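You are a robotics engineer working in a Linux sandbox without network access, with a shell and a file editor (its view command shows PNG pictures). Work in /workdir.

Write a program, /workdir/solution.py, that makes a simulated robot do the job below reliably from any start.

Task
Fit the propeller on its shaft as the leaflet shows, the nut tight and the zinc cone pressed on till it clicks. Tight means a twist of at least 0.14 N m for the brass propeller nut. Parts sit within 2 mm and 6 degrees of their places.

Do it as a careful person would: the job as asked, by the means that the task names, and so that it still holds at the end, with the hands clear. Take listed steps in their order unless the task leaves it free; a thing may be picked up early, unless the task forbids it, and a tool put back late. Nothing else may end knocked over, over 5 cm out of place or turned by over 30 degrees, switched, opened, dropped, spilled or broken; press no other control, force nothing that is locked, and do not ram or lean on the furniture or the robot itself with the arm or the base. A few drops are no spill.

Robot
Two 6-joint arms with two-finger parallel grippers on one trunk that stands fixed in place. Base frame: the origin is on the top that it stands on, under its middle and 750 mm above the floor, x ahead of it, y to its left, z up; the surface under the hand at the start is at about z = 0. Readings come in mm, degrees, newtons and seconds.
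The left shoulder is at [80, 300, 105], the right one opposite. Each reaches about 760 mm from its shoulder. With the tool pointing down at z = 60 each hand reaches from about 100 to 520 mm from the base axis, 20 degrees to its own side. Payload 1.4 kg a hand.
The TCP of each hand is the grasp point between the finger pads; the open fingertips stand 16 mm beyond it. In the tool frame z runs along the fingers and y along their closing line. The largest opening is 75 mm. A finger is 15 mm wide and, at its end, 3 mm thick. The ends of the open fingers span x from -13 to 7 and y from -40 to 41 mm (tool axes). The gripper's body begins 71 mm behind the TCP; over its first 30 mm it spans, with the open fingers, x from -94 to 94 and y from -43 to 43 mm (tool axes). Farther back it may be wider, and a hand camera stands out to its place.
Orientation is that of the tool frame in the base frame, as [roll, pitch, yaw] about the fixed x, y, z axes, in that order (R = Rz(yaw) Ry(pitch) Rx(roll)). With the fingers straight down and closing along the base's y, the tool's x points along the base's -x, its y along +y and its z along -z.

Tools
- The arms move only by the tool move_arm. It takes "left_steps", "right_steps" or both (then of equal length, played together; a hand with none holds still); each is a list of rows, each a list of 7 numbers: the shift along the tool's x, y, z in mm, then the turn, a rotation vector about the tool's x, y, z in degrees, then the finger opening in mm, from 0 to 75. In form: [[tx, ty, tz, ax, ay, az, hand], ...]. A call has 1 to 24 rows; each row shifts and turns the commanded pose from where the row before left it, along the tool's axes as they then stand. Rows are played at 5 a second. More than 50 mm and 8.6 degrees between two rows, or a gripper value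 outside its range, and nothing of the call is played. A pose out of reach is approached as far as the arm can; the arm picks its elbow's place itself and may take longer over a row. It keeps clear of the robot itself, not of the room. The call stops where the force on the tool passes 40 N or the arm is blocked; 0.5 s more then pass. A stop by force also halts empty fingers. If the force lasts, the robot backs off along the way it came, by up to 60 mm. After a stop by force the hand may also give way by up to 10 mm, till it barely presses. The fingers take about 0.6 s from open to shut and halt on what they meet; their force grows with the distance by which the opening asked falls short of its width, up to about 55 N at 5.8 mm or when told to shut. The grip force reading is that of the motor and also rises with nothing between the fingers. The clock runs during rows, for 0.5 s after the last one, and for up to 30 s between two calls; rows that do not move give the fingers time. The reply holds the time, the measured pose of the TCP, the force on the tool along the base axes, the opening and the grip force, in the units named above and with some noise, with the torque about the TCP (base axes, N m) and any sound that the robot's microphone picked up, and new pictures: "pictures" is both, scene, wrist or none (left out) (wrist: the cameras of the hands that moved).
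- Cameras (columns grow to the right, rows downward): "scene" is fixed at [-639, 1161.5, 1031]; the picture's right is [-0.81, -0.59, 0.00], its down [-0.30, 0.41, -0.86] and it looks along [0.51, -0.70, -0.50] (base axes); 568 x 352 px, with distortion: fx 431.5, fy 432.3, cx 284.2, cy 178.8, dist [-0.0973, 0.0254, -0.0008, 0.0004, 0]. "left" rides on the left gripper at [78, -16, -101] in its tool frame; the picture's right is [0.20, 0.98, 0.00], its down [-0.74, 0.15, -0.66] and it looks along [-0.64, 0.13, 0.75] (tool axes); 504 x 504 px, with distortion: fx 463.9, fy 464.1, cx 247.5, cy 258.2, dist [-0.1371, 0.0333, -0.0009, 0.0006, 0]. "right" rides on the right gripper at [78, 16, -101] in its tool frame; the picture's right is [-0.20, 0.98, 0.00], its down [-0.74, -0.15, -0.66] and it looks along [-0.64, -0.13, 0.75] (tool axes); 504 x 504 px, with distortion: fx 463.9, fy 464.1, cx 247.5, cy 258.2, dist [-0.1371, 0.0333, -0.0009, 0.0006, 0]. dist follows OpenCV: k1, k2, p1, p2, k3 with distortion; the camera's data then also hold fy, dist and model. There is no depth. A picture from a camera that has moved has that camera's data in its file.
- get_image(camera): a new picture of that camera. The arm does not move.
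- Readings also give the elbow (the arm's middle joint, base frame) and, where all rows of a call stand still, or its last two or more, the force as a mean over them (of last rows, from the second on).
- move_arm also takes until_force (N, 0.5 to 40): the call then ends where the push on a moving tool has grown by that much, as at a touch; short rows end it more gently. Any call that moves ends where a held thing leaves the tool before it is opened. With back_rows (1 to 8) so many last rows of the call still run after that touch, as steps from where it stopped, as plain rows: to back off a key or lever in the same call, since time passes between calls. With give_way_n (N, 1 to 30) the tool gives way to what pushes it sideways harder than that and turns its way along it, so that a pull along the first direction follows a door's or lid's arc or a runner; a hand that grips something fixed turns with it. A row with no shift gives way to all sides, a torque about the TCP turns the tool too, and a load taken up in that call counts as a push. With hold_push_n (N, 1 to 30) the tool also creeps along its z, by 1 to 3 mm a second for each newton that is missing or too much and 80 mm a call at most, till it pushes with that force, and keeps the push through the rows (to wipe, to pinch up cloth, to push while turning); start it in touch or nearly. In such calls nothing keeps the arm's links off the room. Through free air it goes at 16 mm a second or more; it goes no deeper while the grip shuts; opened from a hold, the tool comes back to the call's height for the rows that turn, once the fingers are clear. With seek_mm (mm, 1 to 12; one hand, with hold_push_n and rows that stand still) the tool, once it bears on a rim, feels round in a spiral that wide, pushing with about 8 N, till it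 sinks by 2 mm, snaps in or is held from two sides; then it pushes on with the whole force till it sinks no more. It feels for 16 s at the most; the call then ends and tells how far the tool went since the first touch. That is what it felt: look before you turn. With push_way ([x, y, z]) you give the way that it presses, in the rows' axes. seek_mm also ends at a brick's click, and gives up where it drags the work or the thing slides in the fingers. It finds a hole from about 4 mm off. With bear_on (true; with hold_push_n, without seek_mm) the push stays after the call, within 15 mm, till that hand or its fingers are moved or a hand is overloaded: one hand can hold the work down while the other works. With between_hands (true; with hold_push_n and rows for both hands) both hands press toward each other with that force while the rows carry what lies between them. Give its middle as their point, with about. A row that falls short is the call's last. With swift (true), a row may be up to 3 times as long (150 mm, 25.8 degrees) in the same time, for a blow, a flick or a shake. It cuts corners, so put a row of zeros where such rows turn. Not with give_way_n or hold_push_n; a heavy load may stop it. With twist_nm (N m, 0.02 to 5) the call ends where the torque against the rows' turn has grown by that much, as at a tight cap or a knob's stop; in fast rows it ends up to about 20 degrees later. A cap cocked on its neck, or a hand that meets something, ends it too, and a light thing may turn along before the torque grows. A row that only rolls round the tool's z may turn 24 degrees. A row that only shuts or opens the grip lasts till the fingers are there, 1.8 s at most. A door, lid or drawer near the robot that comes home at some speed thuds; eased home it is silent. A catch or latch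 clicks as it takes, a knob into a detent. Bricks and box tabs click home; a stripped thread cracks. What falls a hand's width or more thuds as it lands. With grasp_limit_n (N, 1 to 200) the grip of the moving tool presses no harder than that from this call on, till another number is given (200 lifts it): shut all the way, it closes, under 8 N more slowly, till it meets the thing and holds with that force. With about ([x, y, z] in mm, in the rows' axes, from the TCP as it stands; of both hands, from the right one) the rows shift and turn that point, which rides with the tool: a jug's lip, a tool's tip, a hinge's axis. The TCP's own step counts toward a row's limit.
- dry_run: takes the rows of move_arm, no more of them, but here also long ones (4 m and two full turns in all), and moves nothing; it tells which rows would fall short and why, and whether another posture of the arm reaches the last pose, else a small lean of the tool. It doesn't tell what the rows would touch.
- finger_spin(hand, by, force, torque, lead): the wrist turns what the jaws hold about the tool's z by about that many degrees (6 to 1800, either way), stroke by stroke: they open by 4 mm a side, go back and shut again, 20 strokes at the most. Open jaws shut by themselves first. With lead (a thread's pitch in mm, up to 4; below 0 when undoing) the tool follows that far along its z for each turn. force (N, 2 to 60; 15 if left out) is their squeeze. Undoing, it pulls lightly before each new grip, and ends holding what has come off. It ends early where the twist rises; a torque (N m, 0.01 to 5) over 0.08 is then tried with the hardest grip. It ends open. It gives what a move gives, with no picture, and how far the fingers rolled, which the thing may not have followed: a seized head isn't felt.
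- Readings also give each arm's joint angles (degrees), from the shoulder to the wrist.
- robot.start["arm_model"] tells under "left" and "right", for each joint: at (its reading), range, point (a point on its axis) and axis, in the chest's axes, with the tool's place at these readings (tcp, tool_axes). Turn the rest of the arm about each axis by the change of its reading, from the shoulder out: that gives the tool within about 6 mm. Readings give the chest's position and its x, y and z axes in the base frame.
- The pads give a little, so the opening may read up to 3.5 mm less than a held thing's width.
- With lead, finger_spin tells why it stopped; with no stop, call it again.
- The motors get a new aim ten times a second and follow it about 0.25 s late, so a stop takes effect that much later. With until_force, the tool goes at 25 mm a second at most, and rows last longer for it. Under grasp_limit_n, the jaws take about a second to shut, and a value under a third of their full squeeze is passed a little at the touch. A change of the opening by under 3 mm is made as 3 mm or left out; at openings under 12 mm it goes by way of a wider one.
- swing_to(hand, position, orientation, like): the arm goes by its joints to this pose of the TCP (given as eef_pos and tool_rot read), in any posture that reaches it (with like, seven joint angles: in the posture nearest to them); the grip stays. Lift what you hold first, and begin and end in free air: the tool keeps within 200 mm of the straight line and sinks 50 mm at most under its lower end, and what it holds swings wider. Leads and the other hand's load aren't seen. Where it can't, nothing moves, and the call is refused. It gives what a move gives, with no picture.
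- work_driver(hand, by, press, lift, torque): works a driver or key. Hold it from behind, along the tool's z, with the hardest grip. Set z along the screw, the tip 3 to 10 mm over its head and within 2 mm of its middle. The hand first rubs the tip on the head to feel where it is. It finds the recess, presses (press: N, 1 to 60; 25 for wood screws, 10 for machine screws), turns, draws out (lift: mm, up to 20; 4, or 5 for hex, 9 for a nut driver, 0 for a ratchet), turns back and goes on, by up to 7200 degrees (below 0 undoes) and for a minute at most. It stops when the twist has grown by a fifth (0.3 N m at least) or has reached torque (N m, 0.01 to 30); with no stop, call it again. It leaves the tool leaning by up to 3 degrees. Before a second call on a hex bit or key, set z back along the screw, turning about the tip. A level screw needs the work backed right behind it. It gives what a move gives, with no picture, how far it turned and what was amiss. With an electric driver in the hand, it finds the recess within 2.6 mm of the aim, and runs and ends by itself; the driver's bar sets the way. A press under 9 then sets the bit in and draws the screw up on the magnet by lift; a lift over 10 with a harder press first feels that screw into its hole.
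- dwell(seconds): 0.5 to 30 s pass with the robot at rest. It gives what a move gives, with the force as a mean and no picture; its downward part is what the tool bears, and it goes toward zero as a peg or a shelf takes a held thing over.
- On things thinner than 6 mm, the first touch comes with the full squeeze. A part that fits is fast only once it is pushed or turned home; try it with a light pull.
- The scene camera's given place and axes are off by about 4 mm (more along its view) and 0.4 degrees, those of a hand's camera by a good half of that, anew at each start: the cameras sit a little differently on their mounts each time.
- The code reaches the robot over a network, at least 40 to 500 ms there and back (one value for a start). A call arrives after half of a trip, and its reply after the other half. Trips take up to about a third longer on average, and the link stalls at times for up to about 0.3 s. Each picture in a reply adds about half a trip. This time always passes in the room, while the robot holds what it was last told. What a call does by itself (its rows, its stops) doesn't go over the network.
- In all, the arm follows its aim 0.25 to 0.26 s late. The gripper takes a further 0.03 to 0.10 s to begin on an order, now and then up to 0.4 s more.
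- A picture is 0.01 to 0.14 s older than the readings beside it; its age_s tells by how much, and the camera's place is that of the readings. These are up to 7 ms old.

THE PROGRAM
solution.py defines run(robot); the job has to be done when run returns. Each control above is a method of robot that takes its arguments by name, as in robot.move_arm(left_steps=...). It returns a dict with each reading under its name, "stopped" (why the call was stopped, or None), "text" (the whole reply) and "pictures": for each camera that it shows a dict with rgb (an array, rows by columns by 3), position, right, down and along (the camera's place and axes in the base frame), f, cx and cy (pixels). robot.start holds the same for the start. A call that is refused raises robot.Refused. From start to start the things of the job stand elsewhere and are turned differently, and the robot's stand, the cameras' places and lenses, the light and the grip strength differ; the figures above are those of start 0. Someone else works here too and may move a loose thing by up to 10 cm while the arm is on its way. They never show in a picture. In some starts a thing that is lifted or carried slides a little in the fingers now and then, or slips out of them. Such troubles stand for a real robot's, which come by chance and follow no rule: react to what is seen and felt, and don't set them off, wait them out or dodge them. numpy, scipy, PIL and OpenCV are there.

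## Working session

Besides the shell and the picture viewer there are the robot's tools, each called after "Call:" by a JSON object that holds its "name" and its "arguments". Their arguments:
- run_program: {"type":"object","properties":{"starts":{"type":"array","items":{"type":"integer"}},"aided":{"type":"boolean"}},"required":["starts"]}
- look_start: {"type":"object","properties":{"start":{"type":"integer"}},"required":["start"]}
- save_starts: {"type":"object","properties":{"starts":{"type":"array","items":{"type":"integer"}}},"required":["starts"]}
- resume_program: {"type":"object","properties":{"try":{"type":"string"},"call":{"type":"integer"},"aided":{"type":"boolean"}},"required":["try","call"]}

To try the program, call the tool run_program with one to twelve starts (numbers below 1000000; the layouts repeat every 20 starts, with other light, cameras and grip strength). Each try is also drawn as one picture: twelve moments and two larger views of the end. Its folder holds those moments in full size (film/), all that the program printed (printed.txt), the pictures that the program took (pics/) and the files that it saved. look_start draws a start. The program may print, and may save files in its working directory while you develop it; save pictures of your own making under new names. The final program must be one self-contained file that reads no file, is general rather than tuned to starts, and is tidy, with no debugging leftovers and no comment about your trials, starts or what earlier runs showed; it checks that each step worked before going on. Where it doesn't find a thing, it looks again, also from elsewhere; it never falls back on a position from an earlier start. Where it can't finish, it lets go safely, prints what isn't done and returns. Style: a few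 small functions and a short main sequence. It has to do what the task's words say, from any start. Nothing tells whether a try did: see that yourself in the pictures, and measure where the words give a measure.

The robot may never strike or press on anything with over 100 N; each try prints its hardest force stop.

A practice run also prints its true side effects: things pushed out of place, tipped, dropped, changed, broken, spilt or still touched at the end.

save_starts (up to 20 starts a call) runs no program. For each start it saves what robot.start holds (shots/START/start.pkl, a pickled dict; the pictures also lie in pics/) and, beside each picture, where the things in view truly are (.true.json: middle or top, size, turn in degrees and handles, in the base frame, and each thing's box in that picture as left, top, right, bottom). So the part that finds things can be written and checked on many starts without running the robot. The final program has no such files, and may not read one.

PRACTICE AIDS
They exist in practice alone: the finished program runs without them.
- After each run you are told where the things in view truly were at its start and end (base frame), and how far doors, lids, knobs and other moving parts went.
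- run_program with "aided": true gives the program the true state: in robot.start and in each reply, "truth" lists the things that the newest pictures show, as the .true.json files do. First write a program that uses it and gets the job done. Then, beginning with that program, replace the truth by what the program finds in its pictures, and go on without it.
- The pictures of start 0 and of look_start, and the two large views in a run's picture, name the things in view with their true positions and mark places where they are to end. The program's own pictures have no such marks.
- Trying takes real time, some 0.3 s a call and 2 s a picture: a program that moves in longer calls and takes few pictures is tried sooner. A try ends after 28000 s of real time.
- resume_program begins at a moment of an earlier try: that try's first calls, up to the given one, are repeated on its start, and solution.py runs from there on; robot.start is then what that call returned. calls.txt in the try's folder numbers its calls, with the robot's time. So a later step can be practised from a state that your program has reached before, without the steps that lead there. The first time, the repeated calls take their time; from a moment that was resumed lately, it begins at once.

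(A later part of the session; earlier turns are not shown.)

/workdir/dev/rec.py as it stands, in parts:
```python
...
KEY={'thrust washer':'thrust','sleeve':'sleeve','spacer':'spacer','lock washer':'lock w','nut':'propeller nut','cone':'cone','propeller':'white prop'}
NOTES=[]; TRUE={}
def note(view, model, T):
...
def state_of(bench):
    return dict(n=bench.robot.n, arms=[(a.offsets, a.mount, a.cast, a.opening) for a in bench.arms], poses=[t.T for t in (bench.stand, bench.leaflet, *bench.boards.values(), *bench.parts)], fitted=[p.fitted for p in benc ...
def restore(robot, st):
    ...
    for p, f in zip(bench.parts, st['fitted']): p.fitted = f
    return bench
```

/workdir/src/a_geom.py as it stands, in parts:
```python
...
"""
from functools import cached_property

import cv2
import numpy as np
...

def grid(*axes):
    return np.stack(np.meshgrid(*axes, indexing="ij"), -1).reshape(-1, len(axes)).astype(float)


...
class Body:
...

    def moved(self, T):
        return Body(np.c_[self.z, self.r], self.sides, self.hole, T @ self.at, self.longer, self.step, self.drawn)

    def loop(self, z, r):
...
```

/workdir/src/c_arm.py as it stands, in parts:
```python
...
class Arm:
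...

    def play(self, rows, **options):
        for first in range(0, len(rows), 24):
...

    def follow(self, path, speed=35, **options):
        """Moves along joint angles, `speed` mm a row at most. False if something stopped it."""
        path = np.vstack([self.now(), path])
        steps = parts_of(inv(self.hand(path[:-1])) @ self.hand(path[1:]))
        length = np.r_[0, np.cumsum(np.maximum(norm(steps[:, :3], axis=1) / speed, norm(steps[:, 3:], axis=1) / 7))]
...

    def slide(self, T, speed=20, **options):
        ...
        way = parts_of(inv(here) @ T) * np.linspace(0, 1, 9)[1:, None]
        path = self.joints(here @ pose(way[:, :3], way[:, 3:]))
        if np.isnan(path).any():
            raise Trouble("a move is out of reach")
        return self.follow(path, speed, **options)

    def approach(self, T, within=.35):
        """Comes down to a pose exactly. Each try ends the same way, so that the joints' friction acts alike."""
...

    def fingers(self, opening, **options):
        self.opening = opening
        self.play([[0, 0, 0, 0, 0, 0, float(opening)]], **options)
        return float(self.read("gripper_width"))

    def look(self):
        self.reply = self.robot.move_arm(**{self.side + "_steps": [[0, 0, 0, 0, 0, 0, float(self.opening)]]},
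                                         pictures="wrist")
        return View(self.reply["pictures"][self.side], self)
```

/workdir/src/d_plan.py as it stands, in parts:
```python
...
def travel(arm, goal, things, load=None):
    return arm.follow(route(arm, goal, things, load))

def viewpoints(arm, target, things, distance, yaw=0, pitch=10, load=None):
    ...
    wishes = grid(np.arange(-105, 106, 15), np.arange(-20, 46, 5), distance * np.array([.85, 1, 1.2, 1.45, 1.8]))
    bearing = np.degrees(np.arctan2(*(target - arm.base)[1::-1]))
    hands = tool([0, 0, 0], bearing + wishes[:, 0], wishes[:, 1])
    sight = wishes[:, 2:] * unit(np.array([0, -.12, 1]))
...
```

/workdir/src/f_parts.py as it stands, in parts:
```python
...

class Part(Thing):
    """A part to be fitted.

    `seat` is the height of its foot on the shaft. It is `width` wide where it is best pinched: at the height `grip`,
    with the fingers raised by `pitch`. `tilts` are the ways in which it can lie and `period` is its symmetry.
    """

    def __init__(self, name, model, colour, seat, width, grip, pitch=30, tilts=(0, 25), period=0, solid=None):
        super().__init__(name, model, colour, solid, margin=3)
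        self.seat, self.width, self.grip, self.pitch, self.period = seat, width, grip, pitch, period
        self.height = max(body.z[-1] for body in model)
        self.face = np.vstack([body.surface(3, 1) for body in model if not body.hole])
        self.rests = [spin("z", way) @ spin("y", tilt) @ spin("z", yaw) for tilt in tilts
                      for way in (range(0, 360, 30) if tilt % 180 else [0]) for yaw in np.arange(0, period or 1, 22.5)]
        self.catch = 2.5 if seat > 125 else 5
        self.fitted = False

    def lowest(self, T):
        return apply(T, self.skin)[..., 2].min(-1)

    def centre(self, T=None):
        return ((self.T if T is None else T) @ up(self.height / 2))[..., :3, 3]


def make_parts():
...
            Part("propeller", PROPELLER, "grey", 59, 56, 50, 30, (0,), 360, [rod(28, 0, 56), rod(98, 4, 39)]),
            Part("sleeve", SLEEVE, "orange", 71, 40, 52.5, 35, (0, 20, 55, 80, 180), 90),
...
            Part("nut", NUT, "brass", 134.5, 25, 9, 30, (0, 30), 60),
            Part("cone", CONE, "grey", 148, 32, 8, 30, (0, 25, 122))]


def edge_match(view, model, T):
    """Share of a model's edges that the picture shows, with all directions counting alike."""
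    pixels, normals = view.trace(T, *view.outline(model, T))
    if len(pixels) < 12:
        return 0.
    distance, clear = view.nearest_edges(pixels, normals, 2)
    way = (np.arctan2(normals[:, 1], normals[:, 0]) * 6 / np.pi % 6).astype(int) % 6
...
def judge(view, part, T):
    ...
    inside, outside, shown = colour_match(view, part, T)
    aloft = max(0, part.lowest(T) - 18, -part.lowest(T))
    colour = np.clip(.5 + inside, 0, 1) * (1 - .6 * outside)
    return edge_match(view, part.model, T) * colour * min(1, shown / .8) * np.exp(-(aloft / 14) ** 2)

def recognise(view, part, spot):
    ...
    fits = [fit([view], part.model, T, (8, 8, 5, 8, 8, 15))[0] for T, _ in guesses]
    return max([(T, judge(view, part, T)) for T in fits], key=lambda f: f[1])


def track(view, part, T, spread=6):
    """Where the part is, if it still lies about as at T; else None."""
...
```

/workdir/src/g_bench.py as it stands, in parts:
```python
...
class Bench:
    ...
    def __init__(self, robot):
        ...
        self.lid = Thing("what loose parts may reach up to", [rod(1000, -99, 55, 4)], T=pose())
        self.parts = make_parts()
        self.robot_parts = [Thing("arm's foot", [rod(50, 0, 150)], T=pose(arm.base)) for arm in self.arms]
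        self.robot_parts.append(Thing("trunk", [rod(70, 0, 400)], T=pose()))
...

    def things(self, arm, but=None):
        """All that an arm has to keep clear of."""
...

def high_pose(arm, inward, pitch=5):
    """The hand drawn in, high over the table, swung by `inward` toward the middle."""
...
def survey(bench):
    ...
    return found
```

View /workdir/pics/m.png

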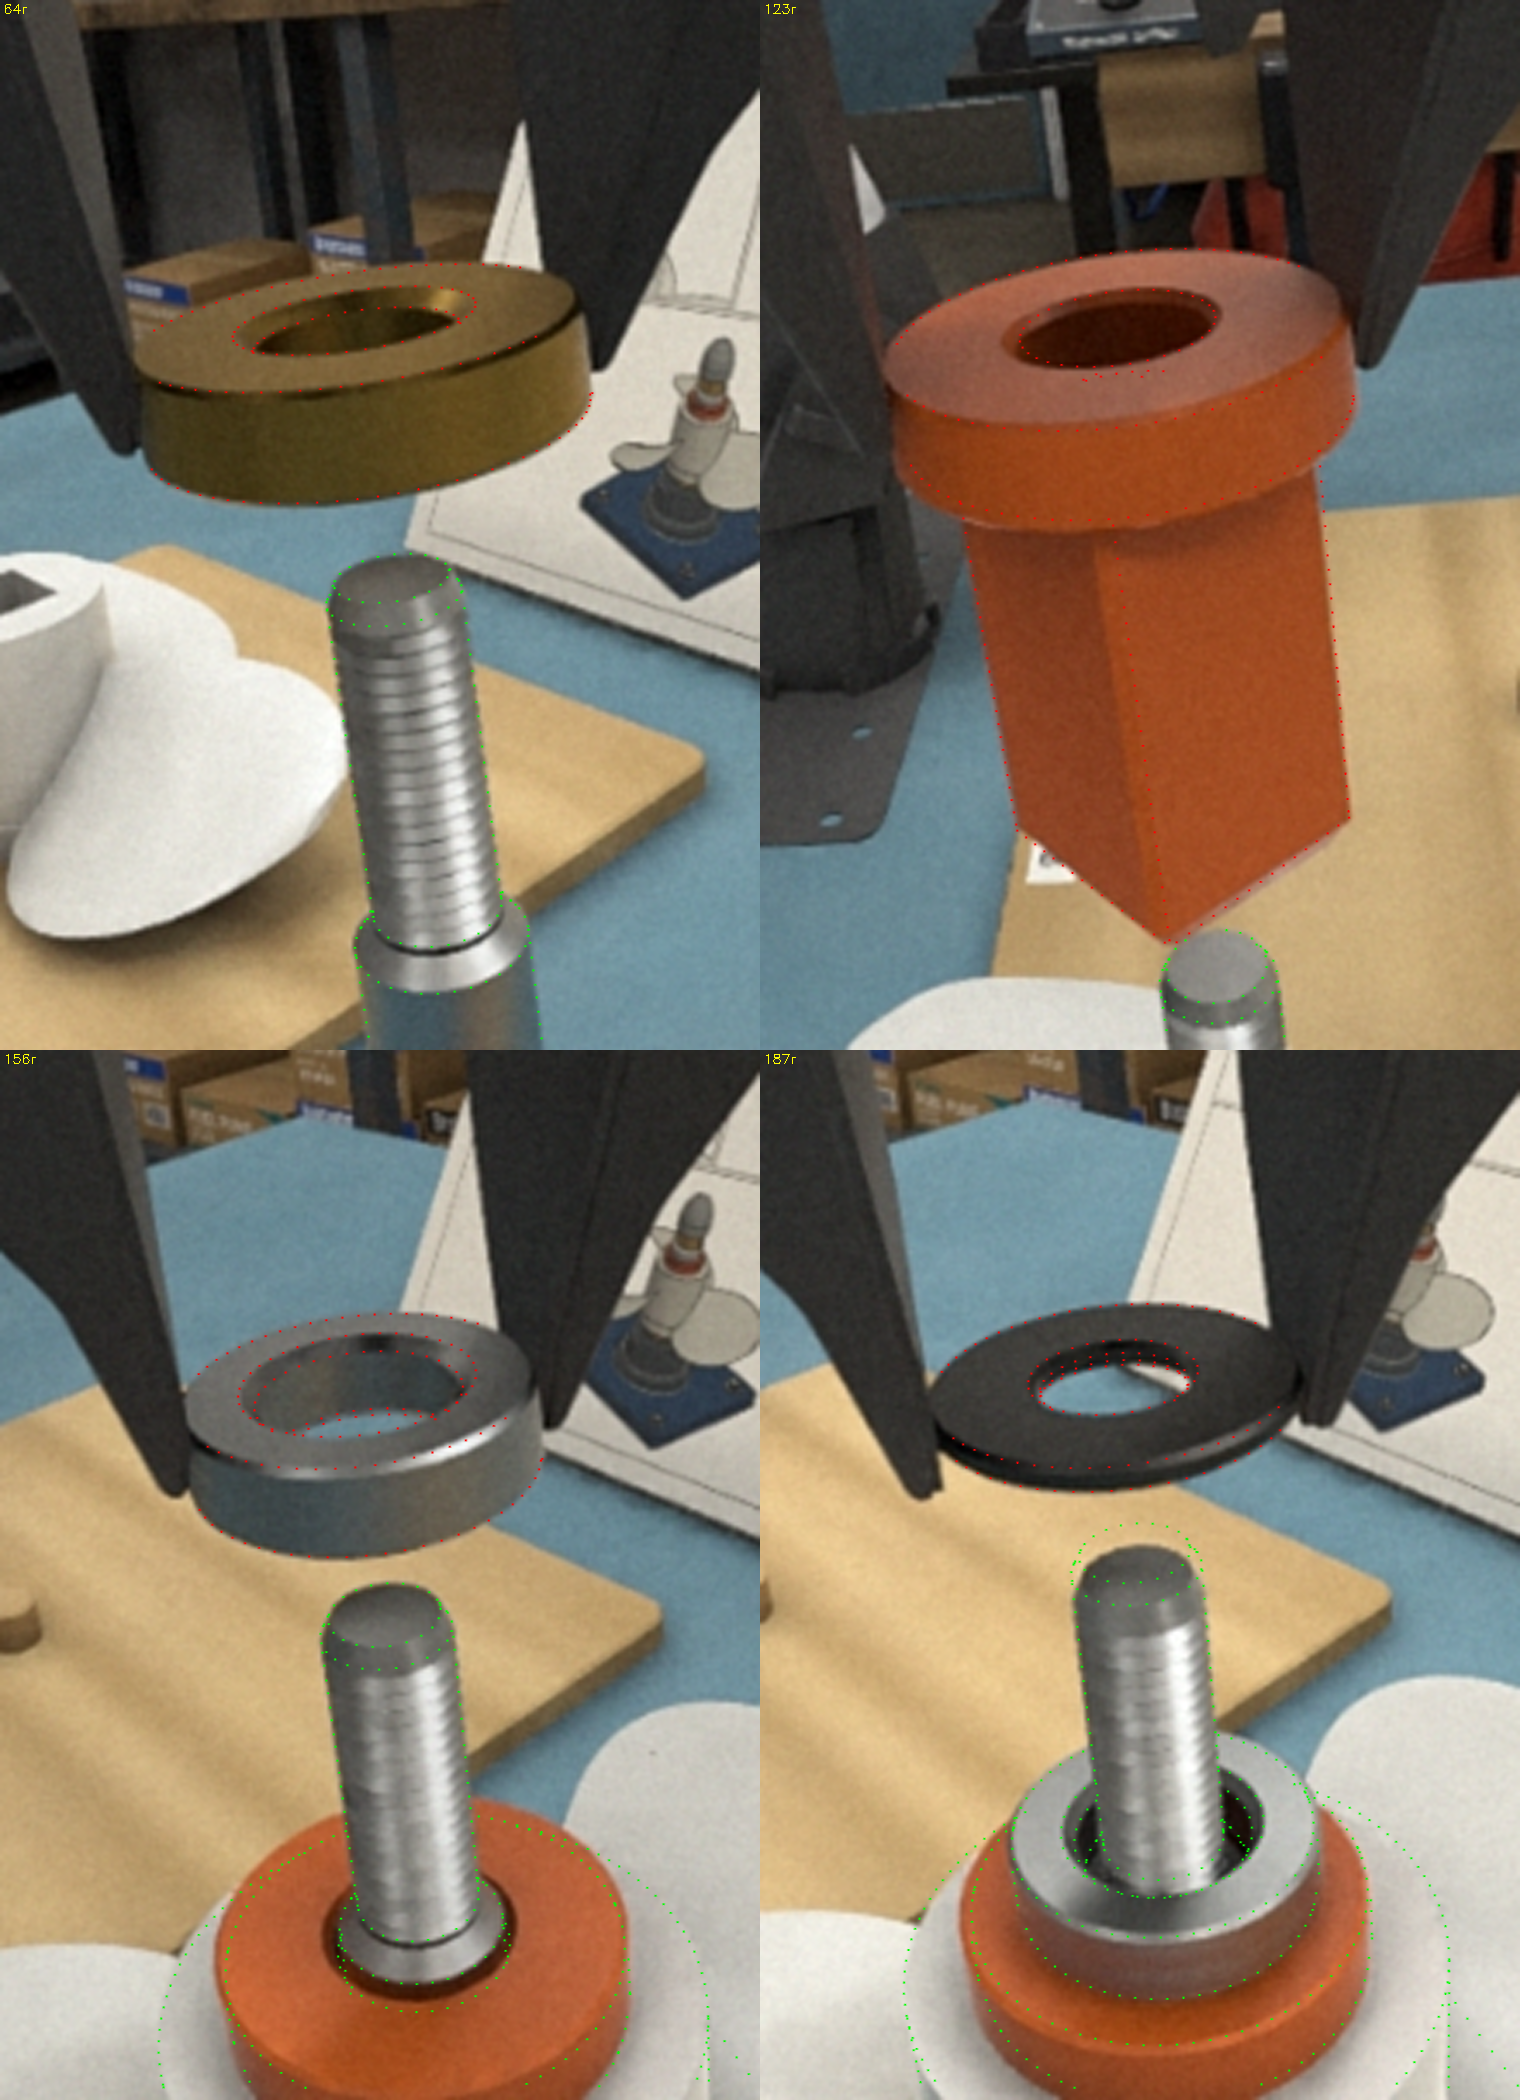

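```bash
cd /workdir && python3 - <<'E'
p='src/a_geom.py'; s=open(p).read()
s=s.replace('''def grid(*axes):''','''def yaw_of(T):
    """The turn about z, going by the y axis."""
    return np.degrees(np.arctan2(-T[..., 0, 1], T[..., 1, 1]))


def grid(*axes):''')
s=s.replace('''    def moved(self, T):
        return Body(np.c_[self.z, self.r], self.sides, self.hole, T @ self.at, self.longer, self.step, self.drawn)
''','''    def moved(self, T, drawn=True):
        return Body(np.c_[self.z, self.r], self.sides, self.hole, T @ self.at, self.longer, self.step, self.drawn and drawn)
''')
open(p,'w').write(s)

p='src/c_arm.py'; s=open(p).read()
a=s.index('    def play('); b=s.index('    def follow(')
s=s[:a]+'''    def bearing(self, point):
        return np.degrees(np.arctan2(*(point - self.base)[1::-1]))

    def holding(self):
        return self.opening == 0 and self.read("gripper_width") > 10

    def play(self, rows, **options):
        """Plays rows. False if they end at a force or twist that was asked for; any other stop is trouble."""
        for first in range(0, len(rows), 24):
            self.reply = self.robot.move_arm(**{self.side + "_steps": rows[first:first + 24]}, **options)
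            if self.reply["stopped"]:
                if "asked" not in self.reply["stopped"]:
                    raise Trouble(self.reply["stopped"])
                return False
        return True

'''+s[b:]
s=s.replace('''        """Moves along joint angles, `speed` mm a row at most. False if something stopped it."""
        path = np.vstack([self.now(), path])
''','''        """Moves along joint angles, `speed` mm a row at most."""
        path = np.vstack([self.now(), path])
        if np.isnan(path).any():
            raise Trouble("a move is out of reach")
''')
s=s.replace('''        path = self.joints(here @ pose(way[:, :3], way[:, 3:]))
        if np.isnan(path).any():
            raise Trouble("a move is out of reach")
        return self.follow(path, speed, **options)
''','''        return self.follow(self.joints(here @ pose(way[:, :3], way[:, 3:])), speed, **options)

    def sink(self, depth, speed, force):
        """Goes straight down, or until the push has grown by `force`."""
        return self.slide(up(-depth) @ self.pose(), speed, until_force=force)
''')
a=s.index('    def approach('); b=s.index('    def fingers(')
s=s[:a]+'''    def approach(self, T):
        """Comes down to a pose exactly. Each try ends the same way, so that the joints' friction acts alike."""
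        goal = self.joints(T)
        back = self.joints(up(4) @ T) - goal
        back += np.sign(back) * np.maximum([.3, 0, 0, .8, .8, .8] - np.abs(back), 0)
        self.slide(up(4) @ T)
        for _ in range(4):
            path = np.array([self.now(), goal + back, goal + back, goal + back / 2, goal])
            self.play(rows_through(links_of(path, self.base)[2], self.opening))
            if norm(apply(self.pose(), [PINCH]) - apply(T, [PINCH])) < .4:
                return

'''+s[b:]
s=s.replace('''    def fingers(self, opening, **options):
        self.opening = opening
        self.play([[0, 0, 0, 0, 0, 0, float(opening)]], **options)
''','''    def fingers(self, opening):
        self.opening = opening
        self.play([[0, 0, 0, 0, 0, 0, float(opening)]])
''')
s=s.replace('''        self.reply = self.robot.move_arm(**{self.side + "_steps": [[0, 0, 0, 0, 0, 0, float(self.opening)]]},
                                         pictures="wrist")
''','''        self.play([[0, 0, 0, 0, 0, 0, float(self.opening)]], pictures="wrist")
''')
open(p,'w').write(s)

p='src/d_plan.py'; s=open(p).read()
s=s.replace("    bearing = np.degrees(np.arctan2(*(target - arm.base)[1::-1]))\n    hands = tool([0, 0, 0], bearing + wishes","    hands = tool([0, 0, 0], arm.bearing(target) + wishes")
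s=s.replace("    return arm.follow(route(arm, goal, things, load))","    arm.follow(route(arm, goal, things, load))")
open(p,'w').write(s)

p='src/f_parts.py'; s=open(p).read()
a=s.index('class Part'); b=s.index('def edge_match')
s=s[:a]+'''class Part(Thing):
    """A part to be fitted.

    `seat` is the height of its foot on the shaft. It is `width` wide where it is best pinched: at the height `grip`,
    with the fingers raised by `pitch`. It may be found at the `tilts`, and comes to stand if it is let go at a tilt
    under `topples`; `lying` is its tilt on its side. `period` is its symmetry.
    """

    def __init__(self, name, model, colour, seat, width, grip, pitch=30, tilts=(0, 25), topples=30, lying=None,
                 period=0, solid=None):
        super().__init__(name, model, colour, solid, margin=3)
        self.seat, self.width, self.grip, self.pitch = seat, width, grip, pitch
        self.topples, self.lying, self.period = topples, lying, period
        self.height = max(body.z[-1] for body in model)
        self.opening = min(width + 16, OPEN)
        self.face = np.vstack([body.surface(3, 1) for body in model if not body.hole])
        self.rests = [spin("z", way) @ spin("y", tilt) @ spin("z", yaw) for tilt in tilts
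                      for way in (range(0, 360, 30) if tilt % 180 else [0]) for yaw in np.arange(0, period or 1, 22.5)]
        self.lost, self.fitted = True, False

    def lowest(self, T):
        return apply(T, self.skin)[..., 2].min(-1)

    def centre(self, T=None):
        return ((self.T if T is None else T) @ up(self.height / 2))[..., :3, 3]

    def seen_at(self, T):
        """Takes note of its pose; one that is nearly upright is taken as upright."""
        if tilt_of(T) < 9:
            T = pose(self.centre(T)) @ spin("z", yaw_of(T)) @ up(-self.height / 2)
        self.T, self.lost = T, False


def make_parts():
    return [Part("thrust washer", ring(19, 9, 8.7, 1.5), "brass", 50, 38, 8, 40),
            Part("propeller", PROPELLER, "grey", 59, 56, 50, tilts=[0], topples=5, period=360,
                 solid=[rod(28, 0, 56), rod(98, 4, 39)]),
            Part("sleeve", SLEEVE, "orange", 71, 40, 52.5, 35, (0, 20, 55, 80, 180), topples=10, lying=79, period=90),
            Part("spacer", ring(15, 8, 8.7, 1.2), "grey", 124, 30, 7.5),
            Part("lock washer", ring(16, 2.5, 6.4, .9), "grey", 132, 32, 2.5),
            Part("nut", NUT, "brass", 134.5, 25, 9, tilts=(0, 30), period=60),
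            Part("cone", CONE, "grey", 148, 32, 8, tilts=(0, 25, 122), topples=38, lying=122)]


'''+s[b:]
s=s.replace('''    aloft = max(0, part.lowest(T) - 18, -part.lowest(T))
''','').replace(" * min(1, shown / .8) * np.exp(-(aloft / 14) ** 2)"," * min(1, shown / .8)")
s=s.replace('''    return max([(T, judge(view, part, T)) for T in fits], key=lambda f: f[1])

''','''    aloft = [max(0, part.lowest(T) - 18, -part.lowest(T)) for T in fits]
    return best_of([(T, judge(view, part, T) * np.exp(-(a / 14) ** 2)) for T, a in zip(fits, aloft)])

''')
a=s.index('def track(')
s=s[:a]+'''def track(view, part, spread=6, least=.35):
    """Finds a part again near where it was; if it isn't there, it counts as lost."""
    fits = [fit([view], part.model, guess, (spread, spread, spread, 5, 5, 8))[0]
            for guess in (part.T, snap(view, part.model, part.T, 2 * spread)[0])]
    T, score = best_of([(T, judge(view, part, T)) for T in fits])
    log('   track', part.name, part.centre(T), 'tilt %.0f score %.2f' % (tilt_of(T), score))  #DEV
    note(view, part.model, T)  #DEV
    part.lost = score < least
    if not part.lost:
        part.seen_at(T)
    return not part.lost
'''
s=s.replace('def edge_match(','''def best_of(scored):
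    return max(scored, key=lambda pair: pair[1])


def edge_match(''')
open(p,'w').write(s)

p='src/g_bench.py'; s=open(p).read()
a=s.index('    def things('); b=s.index('def high_pose')
s=s[:a]+'''    def loose(self):
        return [part for part in self.parts if not part.fitted]

    def things(self, arm, but=None):
        """All that an arm has to keep clear of."""
        self.other_hand.T = self.other(arm).pose()
        known = [self.stand, self.leaflet, *self.supports, *self.parts, *self.robot_parts, *self.unseen]
        return [thing for thing in known + [self.other_hand] if thing is not but]

    def other(self, arm):
        return self.right if arm is self.left else self.left

    def arms_for(self, point):
        """The arms, the nearer one first."""
        return sorted(self.arms, key=lambda arm: norm(point - arm.base))

    def go(self, arm, hand, part=None, hold=None):
        """Brings a hand, and the part that it holds, to a pose, high over what lies about."""
        if self.other(arm) in self.out:
            self.park(self.other(arm))
        self.out.add(arm)
        load = None if part is None else apply(inv(hold), part.skin)
        rise(arm, load)
        travel(arm, hand, self.things(arm, part) + [self.lid], load)

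    def park(self, arm):
        rise(arm)
        travel(arm, high_pose(arm, -20), self.things(arm) + [self.lid])
        self.out.discard(arm)

    def view_of(self, arm, target, distance, yaw=0, pitch=10):
        things = [thing for thing in self.things(arm) if thing is not self.other_hand] + [self.lid]
        arm.opening = OPEN
        for hand in viewpoints(arm, np.array(target, float), things, distance, yaw, pitch)[:1]:
            self.go(arm, hand)
        return arm.look()


def rise(arm, load=None, height=70):
    """Lifts the fingertips, and what they carry, straight up to a height."""
    points = np.vstack([finger_corners(arm.opening)[:, 0].reshape(-1, 3), *([] if load is None else [load])])
    lack = height - apply(arm.pose(), points)[:, 2].min()
    if lack > 3:
        arm.slide(up(lack) @ arm.pose(), 15)


'''+s[b:]
s=s.replace('''        self.parts = make_parts()
''','''        self.parts, self.out = make_parts(), set(self.arms)
''')
s=s.replace("    bench.park(bench.left)\n","    bench.park(bench.left)\n    bench.out.add(bench.right)\n")
s=s.replace('''        part.T = poses[0][0] if poses else None
    bench.unseen = []
    return found''','''        if poses:
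            part.seen_at(poses[0][0])
    bench.unseen = [Thing("what stands beside the boards", [rod(600, 0, 120, 4)], T=pose([300, board.T[1, 3] + 950 * arm.sign, 0]))
                    for arm, board in bench.boards.items()]''')
open(p,'w').write(s)
E
cat > src/h_take.py <<'E'


# ---------------------------------------------------------------- taking a part

TIP = SHAFT.z[-1]
HOVER = TIP + 14


def update_parts(bench, view):
    """Checks the loose parts that a view should show, and looks in it for those that are lost."""
    for part in bench.loose():
        if not part.lost and colour_match(view, part, part.T)[2] > .9:
            track(view, part)
    known = [part for part in bench.loose() if not part.lost]
    for part, poses in spot_parts(bench, [view], [part for part in bench.loose() if part.lost]).items():
        for T, score in poses[::-1]:
            if score > .33 and all(norm(part.centre(T) - other.centre()) > 20 for other in known):
                log('   found', part.name, part.centre(T), 'tilt %.0f score %.2f' % (tilt_of(T), score))  #DEV
                part.seen_at(T)


def locate(bench, part):
    """Has a close look at a part. If it isn't there, looks for it all over the table, nearby first."""
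    last = bench.boards[bench.right].T[:3, 3] if part.T is None else part.centre()
    aims = sorted(grid([160, 310, 460], np.arange(-450, 451, 150), [0]), key=lambda aim: norm(aim - last))
    for aim in [last * [1, 1, 0], *aims]:
        if not part.lost:
            view = bench.view_of(bench.arms_for(part.centre())[0], part.centre(), 240, 0, 0)
            there = track(view, part, 10, least=.4)
            update_parts(bench, view)
            if there:
                part.lost = False
                return
        if part.lost:
            update_parts(bench, bench.view_of(bench.arms_for(aim)[0], aim, 300, 0, -5))
    raise Trouble(f"the {part.name} was not found")


def holds(part, pitches):
    """Hand poses in a part's frame, and how poor each is."""
    yaw, pitch, higher = grid(np.arange(30, 390, 60 if part.period == 60 else 10), pitches, [0, 2]).T
    hands = up(part.grip + higher) @ tool([0, 0, 0], yaw, pitch) @ pose(-PINCH)
    return hands, np.abs(pitch - part.pitch) / 15 + higher / 2


def strain(arm, hands, lift):
    """How awkward it is to reach these poses and to rise from them; infinite where the arm can't."""
    spare = np.minimum(arm.spare(hands), arm.spare(up(lift) @ hands))
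    twist = np.nan_to_num(np.abs(arm.joints(hands)[..., 4:]) @ [1 / 40, 1 / 80])
    return np.where(spare > 2, 5 / np.maximum(spare, 2) + twist, np.inf)


def crowding(bench, arm, part, hands):
    """How tight it is for the open hand at these poses and above them; infinite where it would touch."""
    others = [thing for thing in bench.things(arm, part) if thing not in bench.supports + [bench.other_hand]]
    q = arm.joints(up([0, 10, 25, 50])[:, None] @ hands)
    gap = room(arm, q, others, part.opening).min(0)
    below = room(arm, q[0], bench.supports, part.opening)
    return np.where((gap > 0) & (below > -1), 6 / (np.maximum(gap, 0) + 2) + np.maximum(1 - below, 0), np.inf)


def cheapest(bench, arm, part, hands, cost, lift, count):
    """Of hand poses with a cost, those that can be used: their indices and whole costs, the cheapest first."""
    cost = cost + strain(arm, hands, lift)
    kept = np.argsort(cost)[:min(count, np.isfinite(cost).sum())]
    if len(kept):
        cost[kept] += crowding(bench, arm, part, hands[kept])
    return sorted([(k, cost[k]) for k in kept if np.isfinite(cost[k])], key=lambda pair: pair[1])


def seat_for(bench, arm, part, hold):
    """The pose in which a part so held is best put on the shaft, and its cost."""
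    yaws = np.arange(0, 360, 10.)
    if part.name == "sleeve":
        yaws = yaw_of(bench.parts[1].T) + np.arange(0, 360, 90)
    seats = pose(bench.stand.T[:3, 3]) @ up(part.seat) @ spin("z", yaws)
    for k, cost in cheapest(bench, arm, part, up(15) @ seats @ hold, np.zeros(len(yaws)), HOVER - 10 - part.seat, 8):
        return seats[k], cost
    return None, np.inf


def free_spots(bench, arm, part):
    """A few places on an arm's board that are handy and far from other things."""
    places = apply(bench.boards[arm].T, grid(np.arange(-80, 81, 20), np.arange(-70, 71, 20), [9]))
    taken = [apply(thing.T, thing.skin) for thing in [bench.stand, bench.leaflet, bench.boards[arm], *bench.parts]
             if thing.T is not None and thing is not part]
    taken = np.vstack(taken)
    free = norm(places[:, None, :2] - taken[taken[:, 2] > 10, :2], axis=-1).min(1)
    merit, spots = np.minimum(free, 70) - np.abs(norm(places - arm.base, axis=1) - 290) / 8, []
    for place in places[np.argsort(-merit)]:
        if all(norm(place - spot) > 40 for spot in spots):
            spots.append(place)
    return np.array(spots[:3])


def rest_for(bench, arm, part, hold):
    """The pose in which a part so held is best put down to be taken anew, and its cost."""
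    tilts = [*np.linspace(-part.topples, part.topples, 5), *([part.lying, -part.lying] if part.lying else [])]
    spot, yaw, tilt = grid(range(3), np.arange(-120, 121, 15), tilts).T
    places = free_spots(bench, arm, part)[spot.astype(int)]
    rests = spin("z", arm.bearing(places[0]) + yaw) @ spin("y", tilt) @ spin("z", -yaw_of(hold))
    rests = pose(places - part.centre(rests) * [1, 1, 0]) @ up(-part.lowest(rests)) @ rests
    cost = spot / 2 + np.where(np.abs(tilt) <= part.topples, np.abs(tilt) / 15, 6 + 5 * np.abs(np.cos(np.radians(yaw))))
    for k, cost in cheapest(bench, arm, part, rests @ hold, cost, 70, 80):
        return rests[k], cost
    return None, np.inf


def choose_hold(bench, arm, part, pitches, goal_for):
    """The best hold on a part as it lies that also serves at a goal; None if there is none."""
    ways, cost = holds(part, pitches)
    gap = clearance(apply(part.T, part.skin), 0, bench.supports)
    hands = up(-gap * (abs(gap) < 12)) @ part.T @ ways
    best, least = None, np.inf
    usable = cheapest(bench, arm, part, hands, cost, 70, 900)
    for k, cost in usable[::len(usable) // 60 + 1]:
        if cost < least and (cost := cost + goal_for(bench, arm, part, ways[k])[1]) < least:
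            best, least = ways[k], cost
    log('   plan', part.name, goal_for.__name__, len(usable), 'cost %.1f' % least, '' if best is None else ('pitch %.0f' % (180 - tilt_of(best)), arm.joints(part.T @ best)))  #DEV
    return best


def in_hand(view, part, hold):
    """The hand's pose in the frame of the part that it holds; the part may have slid or tipped in the fingers."""
    hand, fits = view.arm.hand(view.q), []
    for tilt in (0, -12, 12, -24, 24):
        guess = hand @ pose(PINCH) @ spin("y", tilt) @ pose(-PINCH) @ inv(hold)
        for T in (guess, snap(view, part.model, guess, 7)[0]):
            T = fit([view], part.model, T, (3, 1, 3, 3, 6, 3), ((10, 7, 5), (4, 3, 2)), hand)[0]
            fits.append((T, edge_match(view, part.model, T)))
        if best_of(fits)[1] > .5:
            break
    T, score = best_of(fits)
    log('   in hand', part.name, parts_of(pose(-PINCH) @ inv(hand) @ T @ hold @ pose(PINCH)), 'score %.2f' % score)  #DEV
    note(view, part.model, T)  #DEV
    if score < .25:
        raise Trouble(f"the {part.name} is not seen in the fingers")
    return inv(T) @ hand


def pick(bench, arm, part, hold):
    """Picks a part up by a hold; gives the hold that came of it."""
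    over = part.T @ hold
    bench.go(arm, up(max(85 - over[2, 3], 35)) @ over)
    arm.opening = part.opening
    for height in (35, 12):
        arm.slide(up(height) @ part.T @ hold)
        if not track(arm.look(), part, 4, least=.28):
            raise Trouble(f"the {part.name} has moved")
    arm.slide(part.T @ hold, 4, until_force=10)
    log('   at grasp, miss', (part.T @ hold)[:3, 3] - arm.pose()[:3, 3])  #DEV
    hold = bench.held = inv(part.T) @ arm.pose()
    if abs(arm.fingers(0) - part.width + 1.5) > 2.5:
        arm.fingers(part.opening)
        raise Trouble(f"the {part.name} was not gripped")
    rise(arm, apply(inv(hold), part.skin), HOVER if bench.on_shaft(part.T) else 70)
    return in_hand(arm.look(), part, hold)


def put_down(bench, arm, part, hold):
    rest = rest_for(bench, arm, part, hold)[0]
    if rest is None:
        raise Trouble(f"there is no place to put the {part.name} down")
    log('   put down', part.name, part.centre(rest), 'tilt %.0f' % tilt_of(rest))  #DEV
    bench.go(arm, up(65) @ rest @ hold, part, hold)
    arm.slide(up(7) @ rest @ hold, 15)
    arm.sink(12, 1.5, 4)
    arm.fingers(part.opening)
    upright = pose(part.centre(rest) * [1, 1, 0] + [0, 0, 9]) @ spin("z", yaw_of(rest))
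    part.seen_at(upright if tilt_of(rest) < part.topples + 5 else rest)


def fetch(bench, part):
    """Takes a part so that it can be put on the shaft, if need be by putting it down better first."""
    for _ in range(4):
        for other in [other for other in bench.loose() if other.lost and other is not part] + [part]:
            locate(bench, other)
        choices = [(seat_for, np.arange(20, 56, 5)), (rest_for, np.arange(-130, 131, 6))]
        for (goal_for, pitches), arm in product(choices, bench.arms_for(part.centre())):
            hold = choose_hold(bench, arm, part, pitches, goal_for)
            if hold is not None:
                break
        else:
            raise Trouble(f"the {part.name} can't be reached")
        hold = bench.held = pick(bench, arm, part, hold)
        if 15 < 180 - tilt_of(hold) < 60 and seat_for(bench, arm, part, hold)[0] is not None:
            return arm, hold
        put_down(bench, arm, part, hold)
    raise Trouble(f"the {part.name} could not be taken well")
E
cat > src/i_fit.py <<'E'


# ---------------------------------------------------------------- putting a part on the shaft

THREAD_START, THREAD_PITCH = 11.5, 1.75


def see_shaft(bench, view):
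    """How far from its known place the shaft appears in a view, as a shift; None if it doesn't show."""
    top = bench.stand.T @ up(TIP - 15)
    model = [body.moved(inv(top) @ thing.T, drawn=thing.name != "spacer") for thing in (bench.stand, *bench.parts)
             if thing not in bench.loose() for body in thing.model if body is not SHAFT]
    model.append(SHAFT.moved(up(15 - TIP)))
    T, score, info = fit([view], model, snap(view, model, top, 7)[0], (2, 2, 2, .3, .3, .3), ((4, 3), (3, 2, 2)))
    log('   shaft', T[:3, 3] - top[:3, 3], 'score %.2f' % score)  #DEV
    note(view, model, T)  #DEV
    return pose(T[:3, 3] - top[:3, 3]) if score > .22 else None


def see_on_shaft(bench, view, part, heights):
    """Looks for a part at these heights over its seat; gives its pose as seen and its height, or None twice."""
    shift = see_shaft(bench, view)
    seat = (pose() if shift is None else shift) @ pose(bench.stand.T[:3, 3]) @ up(part.seat) @ spin("z", yaw_of(part.T))
    fits = []
    for height in heights:
        model = part.model + [SHAFT.moved(up(-part.seat - height), drawn=False)] * (part.name != "cone")
        T = fit([view], model, seat @ up(height), (1, 1, 4, 2, 2, 10))[0]
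        fits.append((T, edge_match(view, model, T) * (norm((T - seat)[:2, 3]) < 4)))
    T, score = best_of(fits)
    note(view, part.model, T)  #DEV
    log('   on shaft', part.name, parts_of(inv(seat) @ T), 'score %.2f' % score, 'true', true_offset(view.arm.reply, part))  #DEV
    return (T, (T - seat)[2, 3]) if score > .3 else (None, None)


def aim(bench, arm, part, hold, goal):
    """Looks at the held part over the shaft's tip; gives the hold, and the seat as it is seen from there."""
    lift, seat = up(HOVER - part.seat), goal
    for _ in range(2):
        arm.slide(lift @ seat @ hold)
        view = arm.look()
        hold = bench.held = in_hand(view, part, hold)
        view.hide(apply(arm.pose() @ inv(hold), part.skin))
        if part.name != "propeller":
            shift = see_shaft(bench, view)
            if shift is None:
                raise Trouble("the shaft is not seen")
            seat = shift @ goal
        log('   aim', part.name, (arm.pose() @ inv(hold) - seat)[:3, 3] + [0, 0, part.seat], 'yaw %.0f' % yaw_of(arm.pose()), 'true', true_offset(arm.reply, part))  #DEV
    return hold, seat


def height_of(arm, hold, seat):
    return (arm.pose() @ inv(hold) - seat)[2, 3]


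def wiggle(arm, hold, radius, twist):
    """Works the held part down a little, in circles."""
    s = np.linspace(0, 1, 25)[1:]
    swell, phase = np.minimum(1, 5 * np.minimum(s, 1 - s)), 6 * np.pi * s
    shifts = np.c_[radius * swell * np.cos(phase), radius * swell * np.sin(phase), -5 * s]
    path = pose(shifts) @ arm.pose() @ inv(hold) @ spin("z", twist * np.sin(2 * np.pi * s)) @ hold
    arm.follow(arm.joints(path), 1.6, until_force=12)


def find_hole(bench, arm, part, hold):
    """Brings the part over the shaft's tip; where it lands on the tip, tries round about. Gives hold and seat."""
    goal, on_tip = seat_for(bench, arm, part, hold)[0], TIP - part.seat
    bench.go(arm, up(HOVER + 5 - part.seat) @ goal @ hold, part, hold)
    step = 1.8 if part.seat > 130 else 4.5
    for way in [0, 0], [-1, 0], [1, 0], [0, 1], [0, -1], [-2, 0], [2, 0]:
        hold, seat = aim(bench, arm, part, hold, goal)
        seat = pose(step * apply(spin("z", yaw_of(seat @ hold)), [[*way, 0]])[0]) @ seat
        arm.approach(up(on_tip + 3) @ seat @ hold)
        log('   over', way, (arm.pose() @ inv(hold) - seat)[:3, 3], 'true', true_offset(arm.reply, part))  #DEV
        if not arm.sink(11, 1, 5) and height_of(arm, hold, seat) < on_tip - 1.5:
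            wiggle(arm, hold, 1.2, 0)
            arm.sink(max(height_of(arm, hold, seat) - on_tip + 8, 1), 1, 6)
        log('   then', (arm.pose() @ inv(hold) - seat)[:3, 3] - [0, 0, on_tip], 'true', true_offset(arm.reply, part))  #DEV
        if height_of(arm, hold, seat) < on_tip - 6:
            return hold, seat
        arm.slide(up(8) @ arm.pose())
    raise Trouble(f"the {part.name} did not go over the shaft")


def lower(bench, arm, part, hold, seat):
    """Takes the part down the shaft, as far as it slides and the hand can follow."""
    heights = np.arange(height_of(arm, hold, seat), THREAD_START if part.name == "nut" else 0, -.5)
    placed = pose(bench.stand.T[:3, 3] + up(part.seat)[:3, 3] - seat[:3, 3]) @ seat
    free = np.cumprod(room(arm, arm.joints(up(heights) @ placed @ hold), [bench.stand]) > -1) if len(heights) else []
    bottom = height_of(arm, hold, seat) - .5 * sum(free)
    for _ in range(6):
        arm.sink(height_of(arm, hold, seat) - bottom + .5, 2.5, 6)
        log('   height %.1f of %.1f' % (height_of(arm, hold, seat), bottom), 'true', true_offset(arm.reply, part))  #DEV
        if height_of(arm, hold, seat) < bottom + 3.5:
            return
        wiggle(arm, hold, 1.8, 6 * (part.name == "sleeve"))
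        if height_of(arm, hold, seat) < bottom + 1:
            return


def press(arm):
    """Pushes the held cone down till it clicks."""
    for force in (22, 30):
        arm.sink(14, 2, force)
        clicked = "snap" in arm.reply.get("heard", "") or "click" in arm.reply.get("heard", "")
        log('   pressed', arm.reply.get('heard'), arm.read('contact_force'))  #DEV
        arm.slide(up(3) @ arm.pose()) if arm.read("contact_force")[2] > 10 else None
        if clicked:
            return
    raise Trouble("the cone did not click")


def let_go(bench, arm, part):
    """Opens the hand and draws it off upward."""
    arm.fingers(part.opening)
    rise(arm, height=HOVER + part.height / 2 if bench.on_shaft(arm.pose(), 40) else 70)


def put_on(bench, part):
    arm, hold = fetch(bench, part)
    hold, seat = find_hole(bench, arm, part, hold)
    lower(bench, arm, part, hold, seat)
    if part.name == "cone":
        press(arm)
    part.T = pose(bench.stand.T[:3, 3]) @ up(part.seat) @ spin("z", yaw_of(seat))
    let_go(bench, arm, part)


def make_safe(bench, part):
    """After trouble: lets go of the part where it is borne, or puts it down, and lifts the hands."""
    for arm in list(bench.out):
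        if bench.held is not None:
            part.T = arm.pose() @ inv(bench.held)
        if arm.holding() and not (bench.on_shaft(part.T) and part.T[2, 3] < TIP - 4):
            put_down(bench, arm, part, bench.held)
        elif bench.held is not None:
            part.lost = True
        let_go(bench, arm, part)


def check_on_shaft(bench, part):
    """How high over its seat a part is on the shaft; None if it isn't there."""
    target = bench.stand.T[:3, 3] + [0, 0, (TIP + part.seat + part.height) / 2]
    view = bench.view_of(next(iter(bench.out)), target, 240, 0, 10)
    T, height = see_on_shaft(bench, view, part, [THREAD_START if part.name == "nut" else 0])
    if T is None:
        T, height = see_on_shaft(bench, view, part, np.arange(0, TIP + 2 - part.seat, 3.))
    if T is not None:
        part.seen_at(pose(bench.stand.T[:3, 3]) @ up(part.seat + height) @ spin("z", yaw_of(T)))
    return height


def fit_part(bench, part):
    """Puts a part on the shaft and sees that it is down; the nut only as far as its thread."""
    for _ in range(6):
        bench.held, done = None, True
        try:
            put_on(bench, part)
        except Trouble as trouble:
            print(f"{part.name}: {trouble}")
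            log('!! TROUBLE', trouble)  #DEV
            make_safe(bench, part)
            done = part.name != "cone"
        if bench.held is not None and bench.on_shaft(part.T, 30):
            height = check_on_shaft(bench, part)
            part.lost = height is None
            if done and not part.lost and height < 2.2 + THREAD_START * (part.name == "nut"):
                part.T[2, 3] = part.seat + height * (part.name == "nut")
                part.fitted = part.name != "nut"
                return
    raise Trouble(f"the {part.name} could not be fitted")


# ---------------------------------------------------------------- tightening the nut

TIGHT = .4


def stroke_for(bench, nut):
    """The arm and hold that turn the nut farthest at a time, and the range of the hand's yaw."""
    options = []
    for arm, pitch in product(bench.arms, range(15, 46, 5)):
        hold, yaws = up(nut.grip) @ tool([0, 0, 0], 0, pitch) @ pose(-PINCH), np.arange(-112, 113, 2.)
        yaws += arm.bearing(nut.centre())
        hands = pose(bench.stand.T[:3, 3]) @ up(nut.seat) @ spin("z", yaws) @ hold
        usable = np.isfinite(strain(arm, hands, 35))
        things = [thing for thing in bench.things(arm, nut) if thing not in bench.parts[2:] + [bench.other_hand]]
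        usable[usable] = room(arm, arm.joints(hands[usable]), things, nut.opening) > 8
        for run in np.split(yaws, np.flatnonzero(~usable)):
            if len(run) > 1:
                options.append(((arm, hold, run[1], run[-1]), min(run[-1] - run[1], 135) - abs(pitch - 28) / 5))
    return best_of(options)[0]


def swing(arm, centre, hold, yaw, sink=0, **options):
    """Turns the hand about the shaft to a yaw; `centre` is where the nut is. False if the twist ended it."""
    start = yaw + (yaw_of(arm.pose()) - yaw + 180) % 360 - 180
    s = np.linspace(0, 1, 25)[1:]
    path = pose(centre) @ up(-sink * s) @ spin("z", start + (yaw - start) * s) @ hold
    return arm.follow(arm.joints(path), **options)


def tighten(bench, nut):
    """Turns the nut down stroke by stroke, until a new grip can't turn it on."""
    arm, hold, least, most = stroke_for(bench, nut)
    log('   strokes', arm.side, 'pitch %.0f' % (180 - tilt_of(hold)), least, most)  #DEV
    centre, flat, stiff = nut.T[:3, 3].copy(), yaw_of(nut.T) + 30, False
    start = most - (most - flat) % 60
    bench.go(arm, up(30) @ pose(centre) @ spin("z", start) @ hold)
    arm.opening = nut.opening
    arm.slide(up(8) @ pose(centre) @ spin("z", start) @ hold)
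    for stroke in range(70):
        if stroke % 3 == 0 or stiff:
            nut.T = pose(nut.T[:3, 3]) @ spin("z", flat - 30)
            T, height = see_on_shaft(bench, arm.look(), nut, nut.T[2, 3] - nut.seat + np.array([0, 2, -2]))
            if T is None:
                raise Trouble("the nut is not seen on the shaft")
            centre, nut.T[2, 3] = T[:3, 3], nut.seat + height
            arm.slide(pose(centre) @ spin("z", start) @ hold, 5)
        if abs(arm.fingers(0) - nut.width + 1) > 2.5:
            raise Trouble("the nut was not gripped by its flats")
        end = start - 60 * ((start - least) // 60) if start - least >= 60 and stroke else least
        end = max(least, most - 60 * max((most - least) // 60, 1)) if stroke == 0 else end
        free = swing(arm, centre, hold, end, 1, twist_nm=TIGHT)
        flat = yaw_of(arm.pose())
        turned = (start - flat + 90) % 360 - 90
        log('   stroke', stroke, 'turned %.0f' % turned, 'M', arm.read('ft_torque') * 100, 'F', arm.read('contact_force'), 'true', true_offset(arm.reply, nut))  #DEV
        arm.fingers(nut.opening)
        if stiff and not free and turned < 25:
            break
        stiff, sunk = not free, min(THREAD_PITCH * turned / 360, max(nut.T[2, 3] - nut.seat, 0))
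        centre, nut.T, start = centre - [0, 0, sunk], up(-sunk) @ nut.T, most - (most + 3 - flat) % 60 + 3
        swing(arm, centre, hold, start)
    else:
        raise Trouble("the nut did not come tight")
    if nut.T[2, 3] > nut.seat + 2.2:
        raise Trouble("the nut jammed before it was down")
    nut.T, nut.fitted = pose(bench.stand.T[:3, 3]) @ up(nut.seat) @ spin("z", flat - 30), True
    let_go(bench, arm, nut)


def assemble(bench):
    survey(bench)
    for part in bench.parts:
        log('==', part.name)  #DEV
        STATES.append(state_of(bench))  #DEV
        fit_part(bench, part)
        if part.name == "nut":
            tighten(bench, part)
    for arm in list(bench.out):
        bench.park(arm)
E
python3 - <<'E'
p='/workdir/src/g_bench.py'; s=open(p).read()
s=s.replace('''    def other(self, arm):''','''    def on_shaft(self, T, within=8):
        return norm((T - self.stand.T)[:2, 3]) < within

    def other(self, arm):''')
open(p,'w').write(s)
p='/workdir/src/a_geom.py'; s=open(p).read()
s=s.replace("from functools import cached_property\n","from functools import cached_property\nfrom itertools import product\n")
open(p,'w').write(s)
p='/workdir/dev/rec.py'; s=open(p).read()
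s=s.replace("NOTES=[];","STATES=[]; NOTES=[];")
s=s.replace("fitted=[p.fitted for p in bench.parts])","fitted=[p.fitted for p in bench.parts], lost=[p.lost for p in bench.parts], out=[a.side for a in bench.out])").replace("poses=[t.T for t","poses=[None if t.T is None else t.T.copy() for t")
s=s.replace("    return bench\n","    for p, f in zip(bench.parts, st['lost']): p.lost = f\n    bench.out = {a for a in bench.arms if a.side in st['out']}\n    return bench\n")
open(p,'w').write(s)
E
cat > dev/x_all.py <<'E'
def run(robot):
    robot = Rec(robot)
    try:
        bench = Bench(robot); assemble(bench); log('== DONE', time.process_time())
    except Exception:
        import traceback; log('!! FAILED', traceback.format_exc())
    finally:
        robot.save(states=STATES, notes=save_notes())
E
./build.sh dev/rec.py dev/x_all.py
cat > dev/u8.py <<'E'
exec(open('/workdir/dev/core.py').read())
def log(*a): print(*a)
def note(*a): pass
for run in sys.argv[1:]:
    D=pickle.load(open(f'/workdir/runs/{run}/log.pkl','rb')); st=int(run.split('start')[1]); b=Bench(Fake(st)); b.unseen=[]; print(run)
    for a in b.arms: a.offsets=D['offsets'][a.side]; a.reply=D['calls'][-1]
    for t,T in zip((b.stand,b.leaflet,*b.boards.values(),*b.parts),D['poses'].values()): t.T=T
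    for p in b.parts: p.seen_at(p.T)
    for p in b.parts:
        t=time.time()
        for (goal_for, pitches), arm in product([(seat_for, np.arange(20, 56, 5)), (rest_for, np.arange(-130, 131, 6))], b.arms_for(p.centre())):
            h=choose_hold(b,arm,p,pitches,goal_for)
            if h is not None: break
        if time.time()-t>3: print('   slow',time.time()-t)
        p.T=pose(b.stand.T[:3,3])@up(p.seat)
        if p.name=='nut': r=stroke_for(b,p); print('   stroke',r[0].side,180-tilt_of(r[1]),r[2:])
        p.fitted=True
E
python3 dev/u8.py 010_start10 010_start14 010_start9 010_start12 | cut -c1-150
```

```text
1442 solution.py
010_start10
   plan thrust washer seat_for 200 cost 2.3 ('pitch 40', array([ 30.15, -15.37, 146.86,   9.19,  18.47,  24.69]))
   plan propeller seat_for 274 cost 1.1 ('pitch 30', array([-15.72, -16.87, 134.58,  31.16,  -0.83,  -4.5 ]))
   plan sleeve seat_for 0 cost inf 
   plan sleeve seat_for 0 cost inf 
   plan sleeve rest_for 119 cost 7.4 ('pitch 68', array([ -6.02,  39.54,  74.54,  64.03, -45.99, -30.35]))
   plan spacer seat_for 246 cost 1.1 ('pitch 30', array([-14.91,   1.95, 127.81,  17.29,   2.46,   5.39]))
   plan lock washer seat_for 63 cost 4.5 ('pitch 30', array([ 19.54, -23.13, 146.73,  24.92,  -9.5 , -15.78]))
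   plan nut seat_for 38 cost 1.2 ('pitch 30', array([ -4.82,   6.1 , 122.74,  19.05,  -7.23, -11.61]))
   stroke right 15.0 (np.float64(4.333731300371625), np.float64(124.33373130037162))
   plan cone seat_for 74 cost 2.5 ('pitch 30', array([ 14.61, -36.9 , 151.95,  43.75, -23.9 , -49.6 ]))
010_start14
   plan thrust washer seat_for 215 cost 1.5 ('pitch 40', array([ 19.18, -12.46, 146.23,   5.87,  -4.04,   0.26]))
   plan propeller seat_for 264 cost 1.2 ('pitch 30', array([-15.46, -14.65, 133.32,  32.64,  -1.56,  -4.38]))
   plan sleeve seat_for 0 cost inf 
   plan sleeve seat_for 0 cost inf 
   plan sleeve rest_for 80 cost 12.6 ('pitch 92', array([-15.01,  44.4 ,  63.08,  57.17,  -3.49,   8.37]))
   plan spacer seat_for 25 cost 2.6 ('pitch 45', array([ 22.61,  25.  ,  97.55,  38.38,   0.28, -14.01]))
   plan lock washer seat_for 183 cost 1.6 ('pitch 30', array([ 21.68, -21.84, 146.24,  25.29,  -0.77,   5.21]))
   plan nut seat_for 8 cost 3.5 ('pitch 45', array([ -6.03,  34.42,  82.41,  60.01, -24.21, -28.37]))
   stroke right 35.0 (np.float64(-21.500892307226408), np.float64(114.49910769277359))
   plan cone seat_for 246 cost 1.2 ('pitch 30', array([-22.04, -15.92, 143.56,  22.19,   0.85,   8.03]))
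010_start9
   plan thrust washer seat_for 171 cost 1.9 ('pitch 40', array([-20.82,  -8.69, 143.62,   4.21,  -1.75,  -1.92]))
   plan propeller seat_for 262 cost 1.1 ('pitch 30', array([-28.94, -19.  , 136.31,  33.75,  -1.55,  -5.23]))
   plan sleeve seat_for 267 cost 1.6 ('pitch 35', array([ -5.73,  -5.67, 127.14,  22.83,  -2.73,  -4.39]))
   plan spacer seat_for 216 cost 1.2 ('pitch 30', array([ -7.95, -13.88, 142.46,  20.36,   2.22,   2.61]))
   plan lock washer seat_for 98 cost 2.4 ('pitch 30', array([ 20.26, -38.03, 153.19,  36.96,  16.6 ,  28.84]))
   plan nut seat_for 14 cost 2.4 ('pitch 30', array([ 28.25,  20.99, 104.3 ,  50.51,  12.68, -45.43]))
   stroke right 30.0 (np.float64(18.651833378697837), np.float64(128.65183337869783))
   plan cone seat_for 65 cost 2.0 ('pitch 20', array([-36.71, -16.43, 149.6 ,   2.7 ,  -0.33,  -2.49]))
010_start12
   plan thrust washer seat_for 136 cost 3.0 ('pitch 40', array([ 26.58,   8.29, 123.45,  14.86, -27.89, -37.43]))
   plan propeller seat_for 261 cost 1.2 ('pitch 30', array([ -7.25,  -7.81, 128.58,  32.27,  -2.11,  -6.26]))
   plan sleeve seat_for 274 cost 2.0 ('pitch 35', array([ 31.46,  -6.56, 126.33,  23.94,  13.01,  20.95]))
   plan spacer seat_for 138 cost 1.9 ('pitch 30', array([-19.72, -12.89, 141.51,  37.63, -11.87,  46.25]))
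   plan lock washer seat_for 0 cost inf 
   plan lock washer seat_for 0 cost inf 
   plan lock washer rest_for 47 cost 6.1 ('pitch 2', array([ 46.65,  10.35, 116.36,  47.85,   0.53,  16.65]))
   plan nut seat_for 24 cost 2.2 ('pitch 30', array([ 69.55, -31.53, 149.08,  38.3 ,  22.27,  46.85]))
   stroke left 35.0 (np.float64(-128.3967832891896), np.float64(-24.396783289189628))
   plan cone seat_for 253 cost 1.0 ('pitch 30', array([  0.59,  -2.8 , 132.12,  17.33,  -3.1 ,  -3.7 ]))
```

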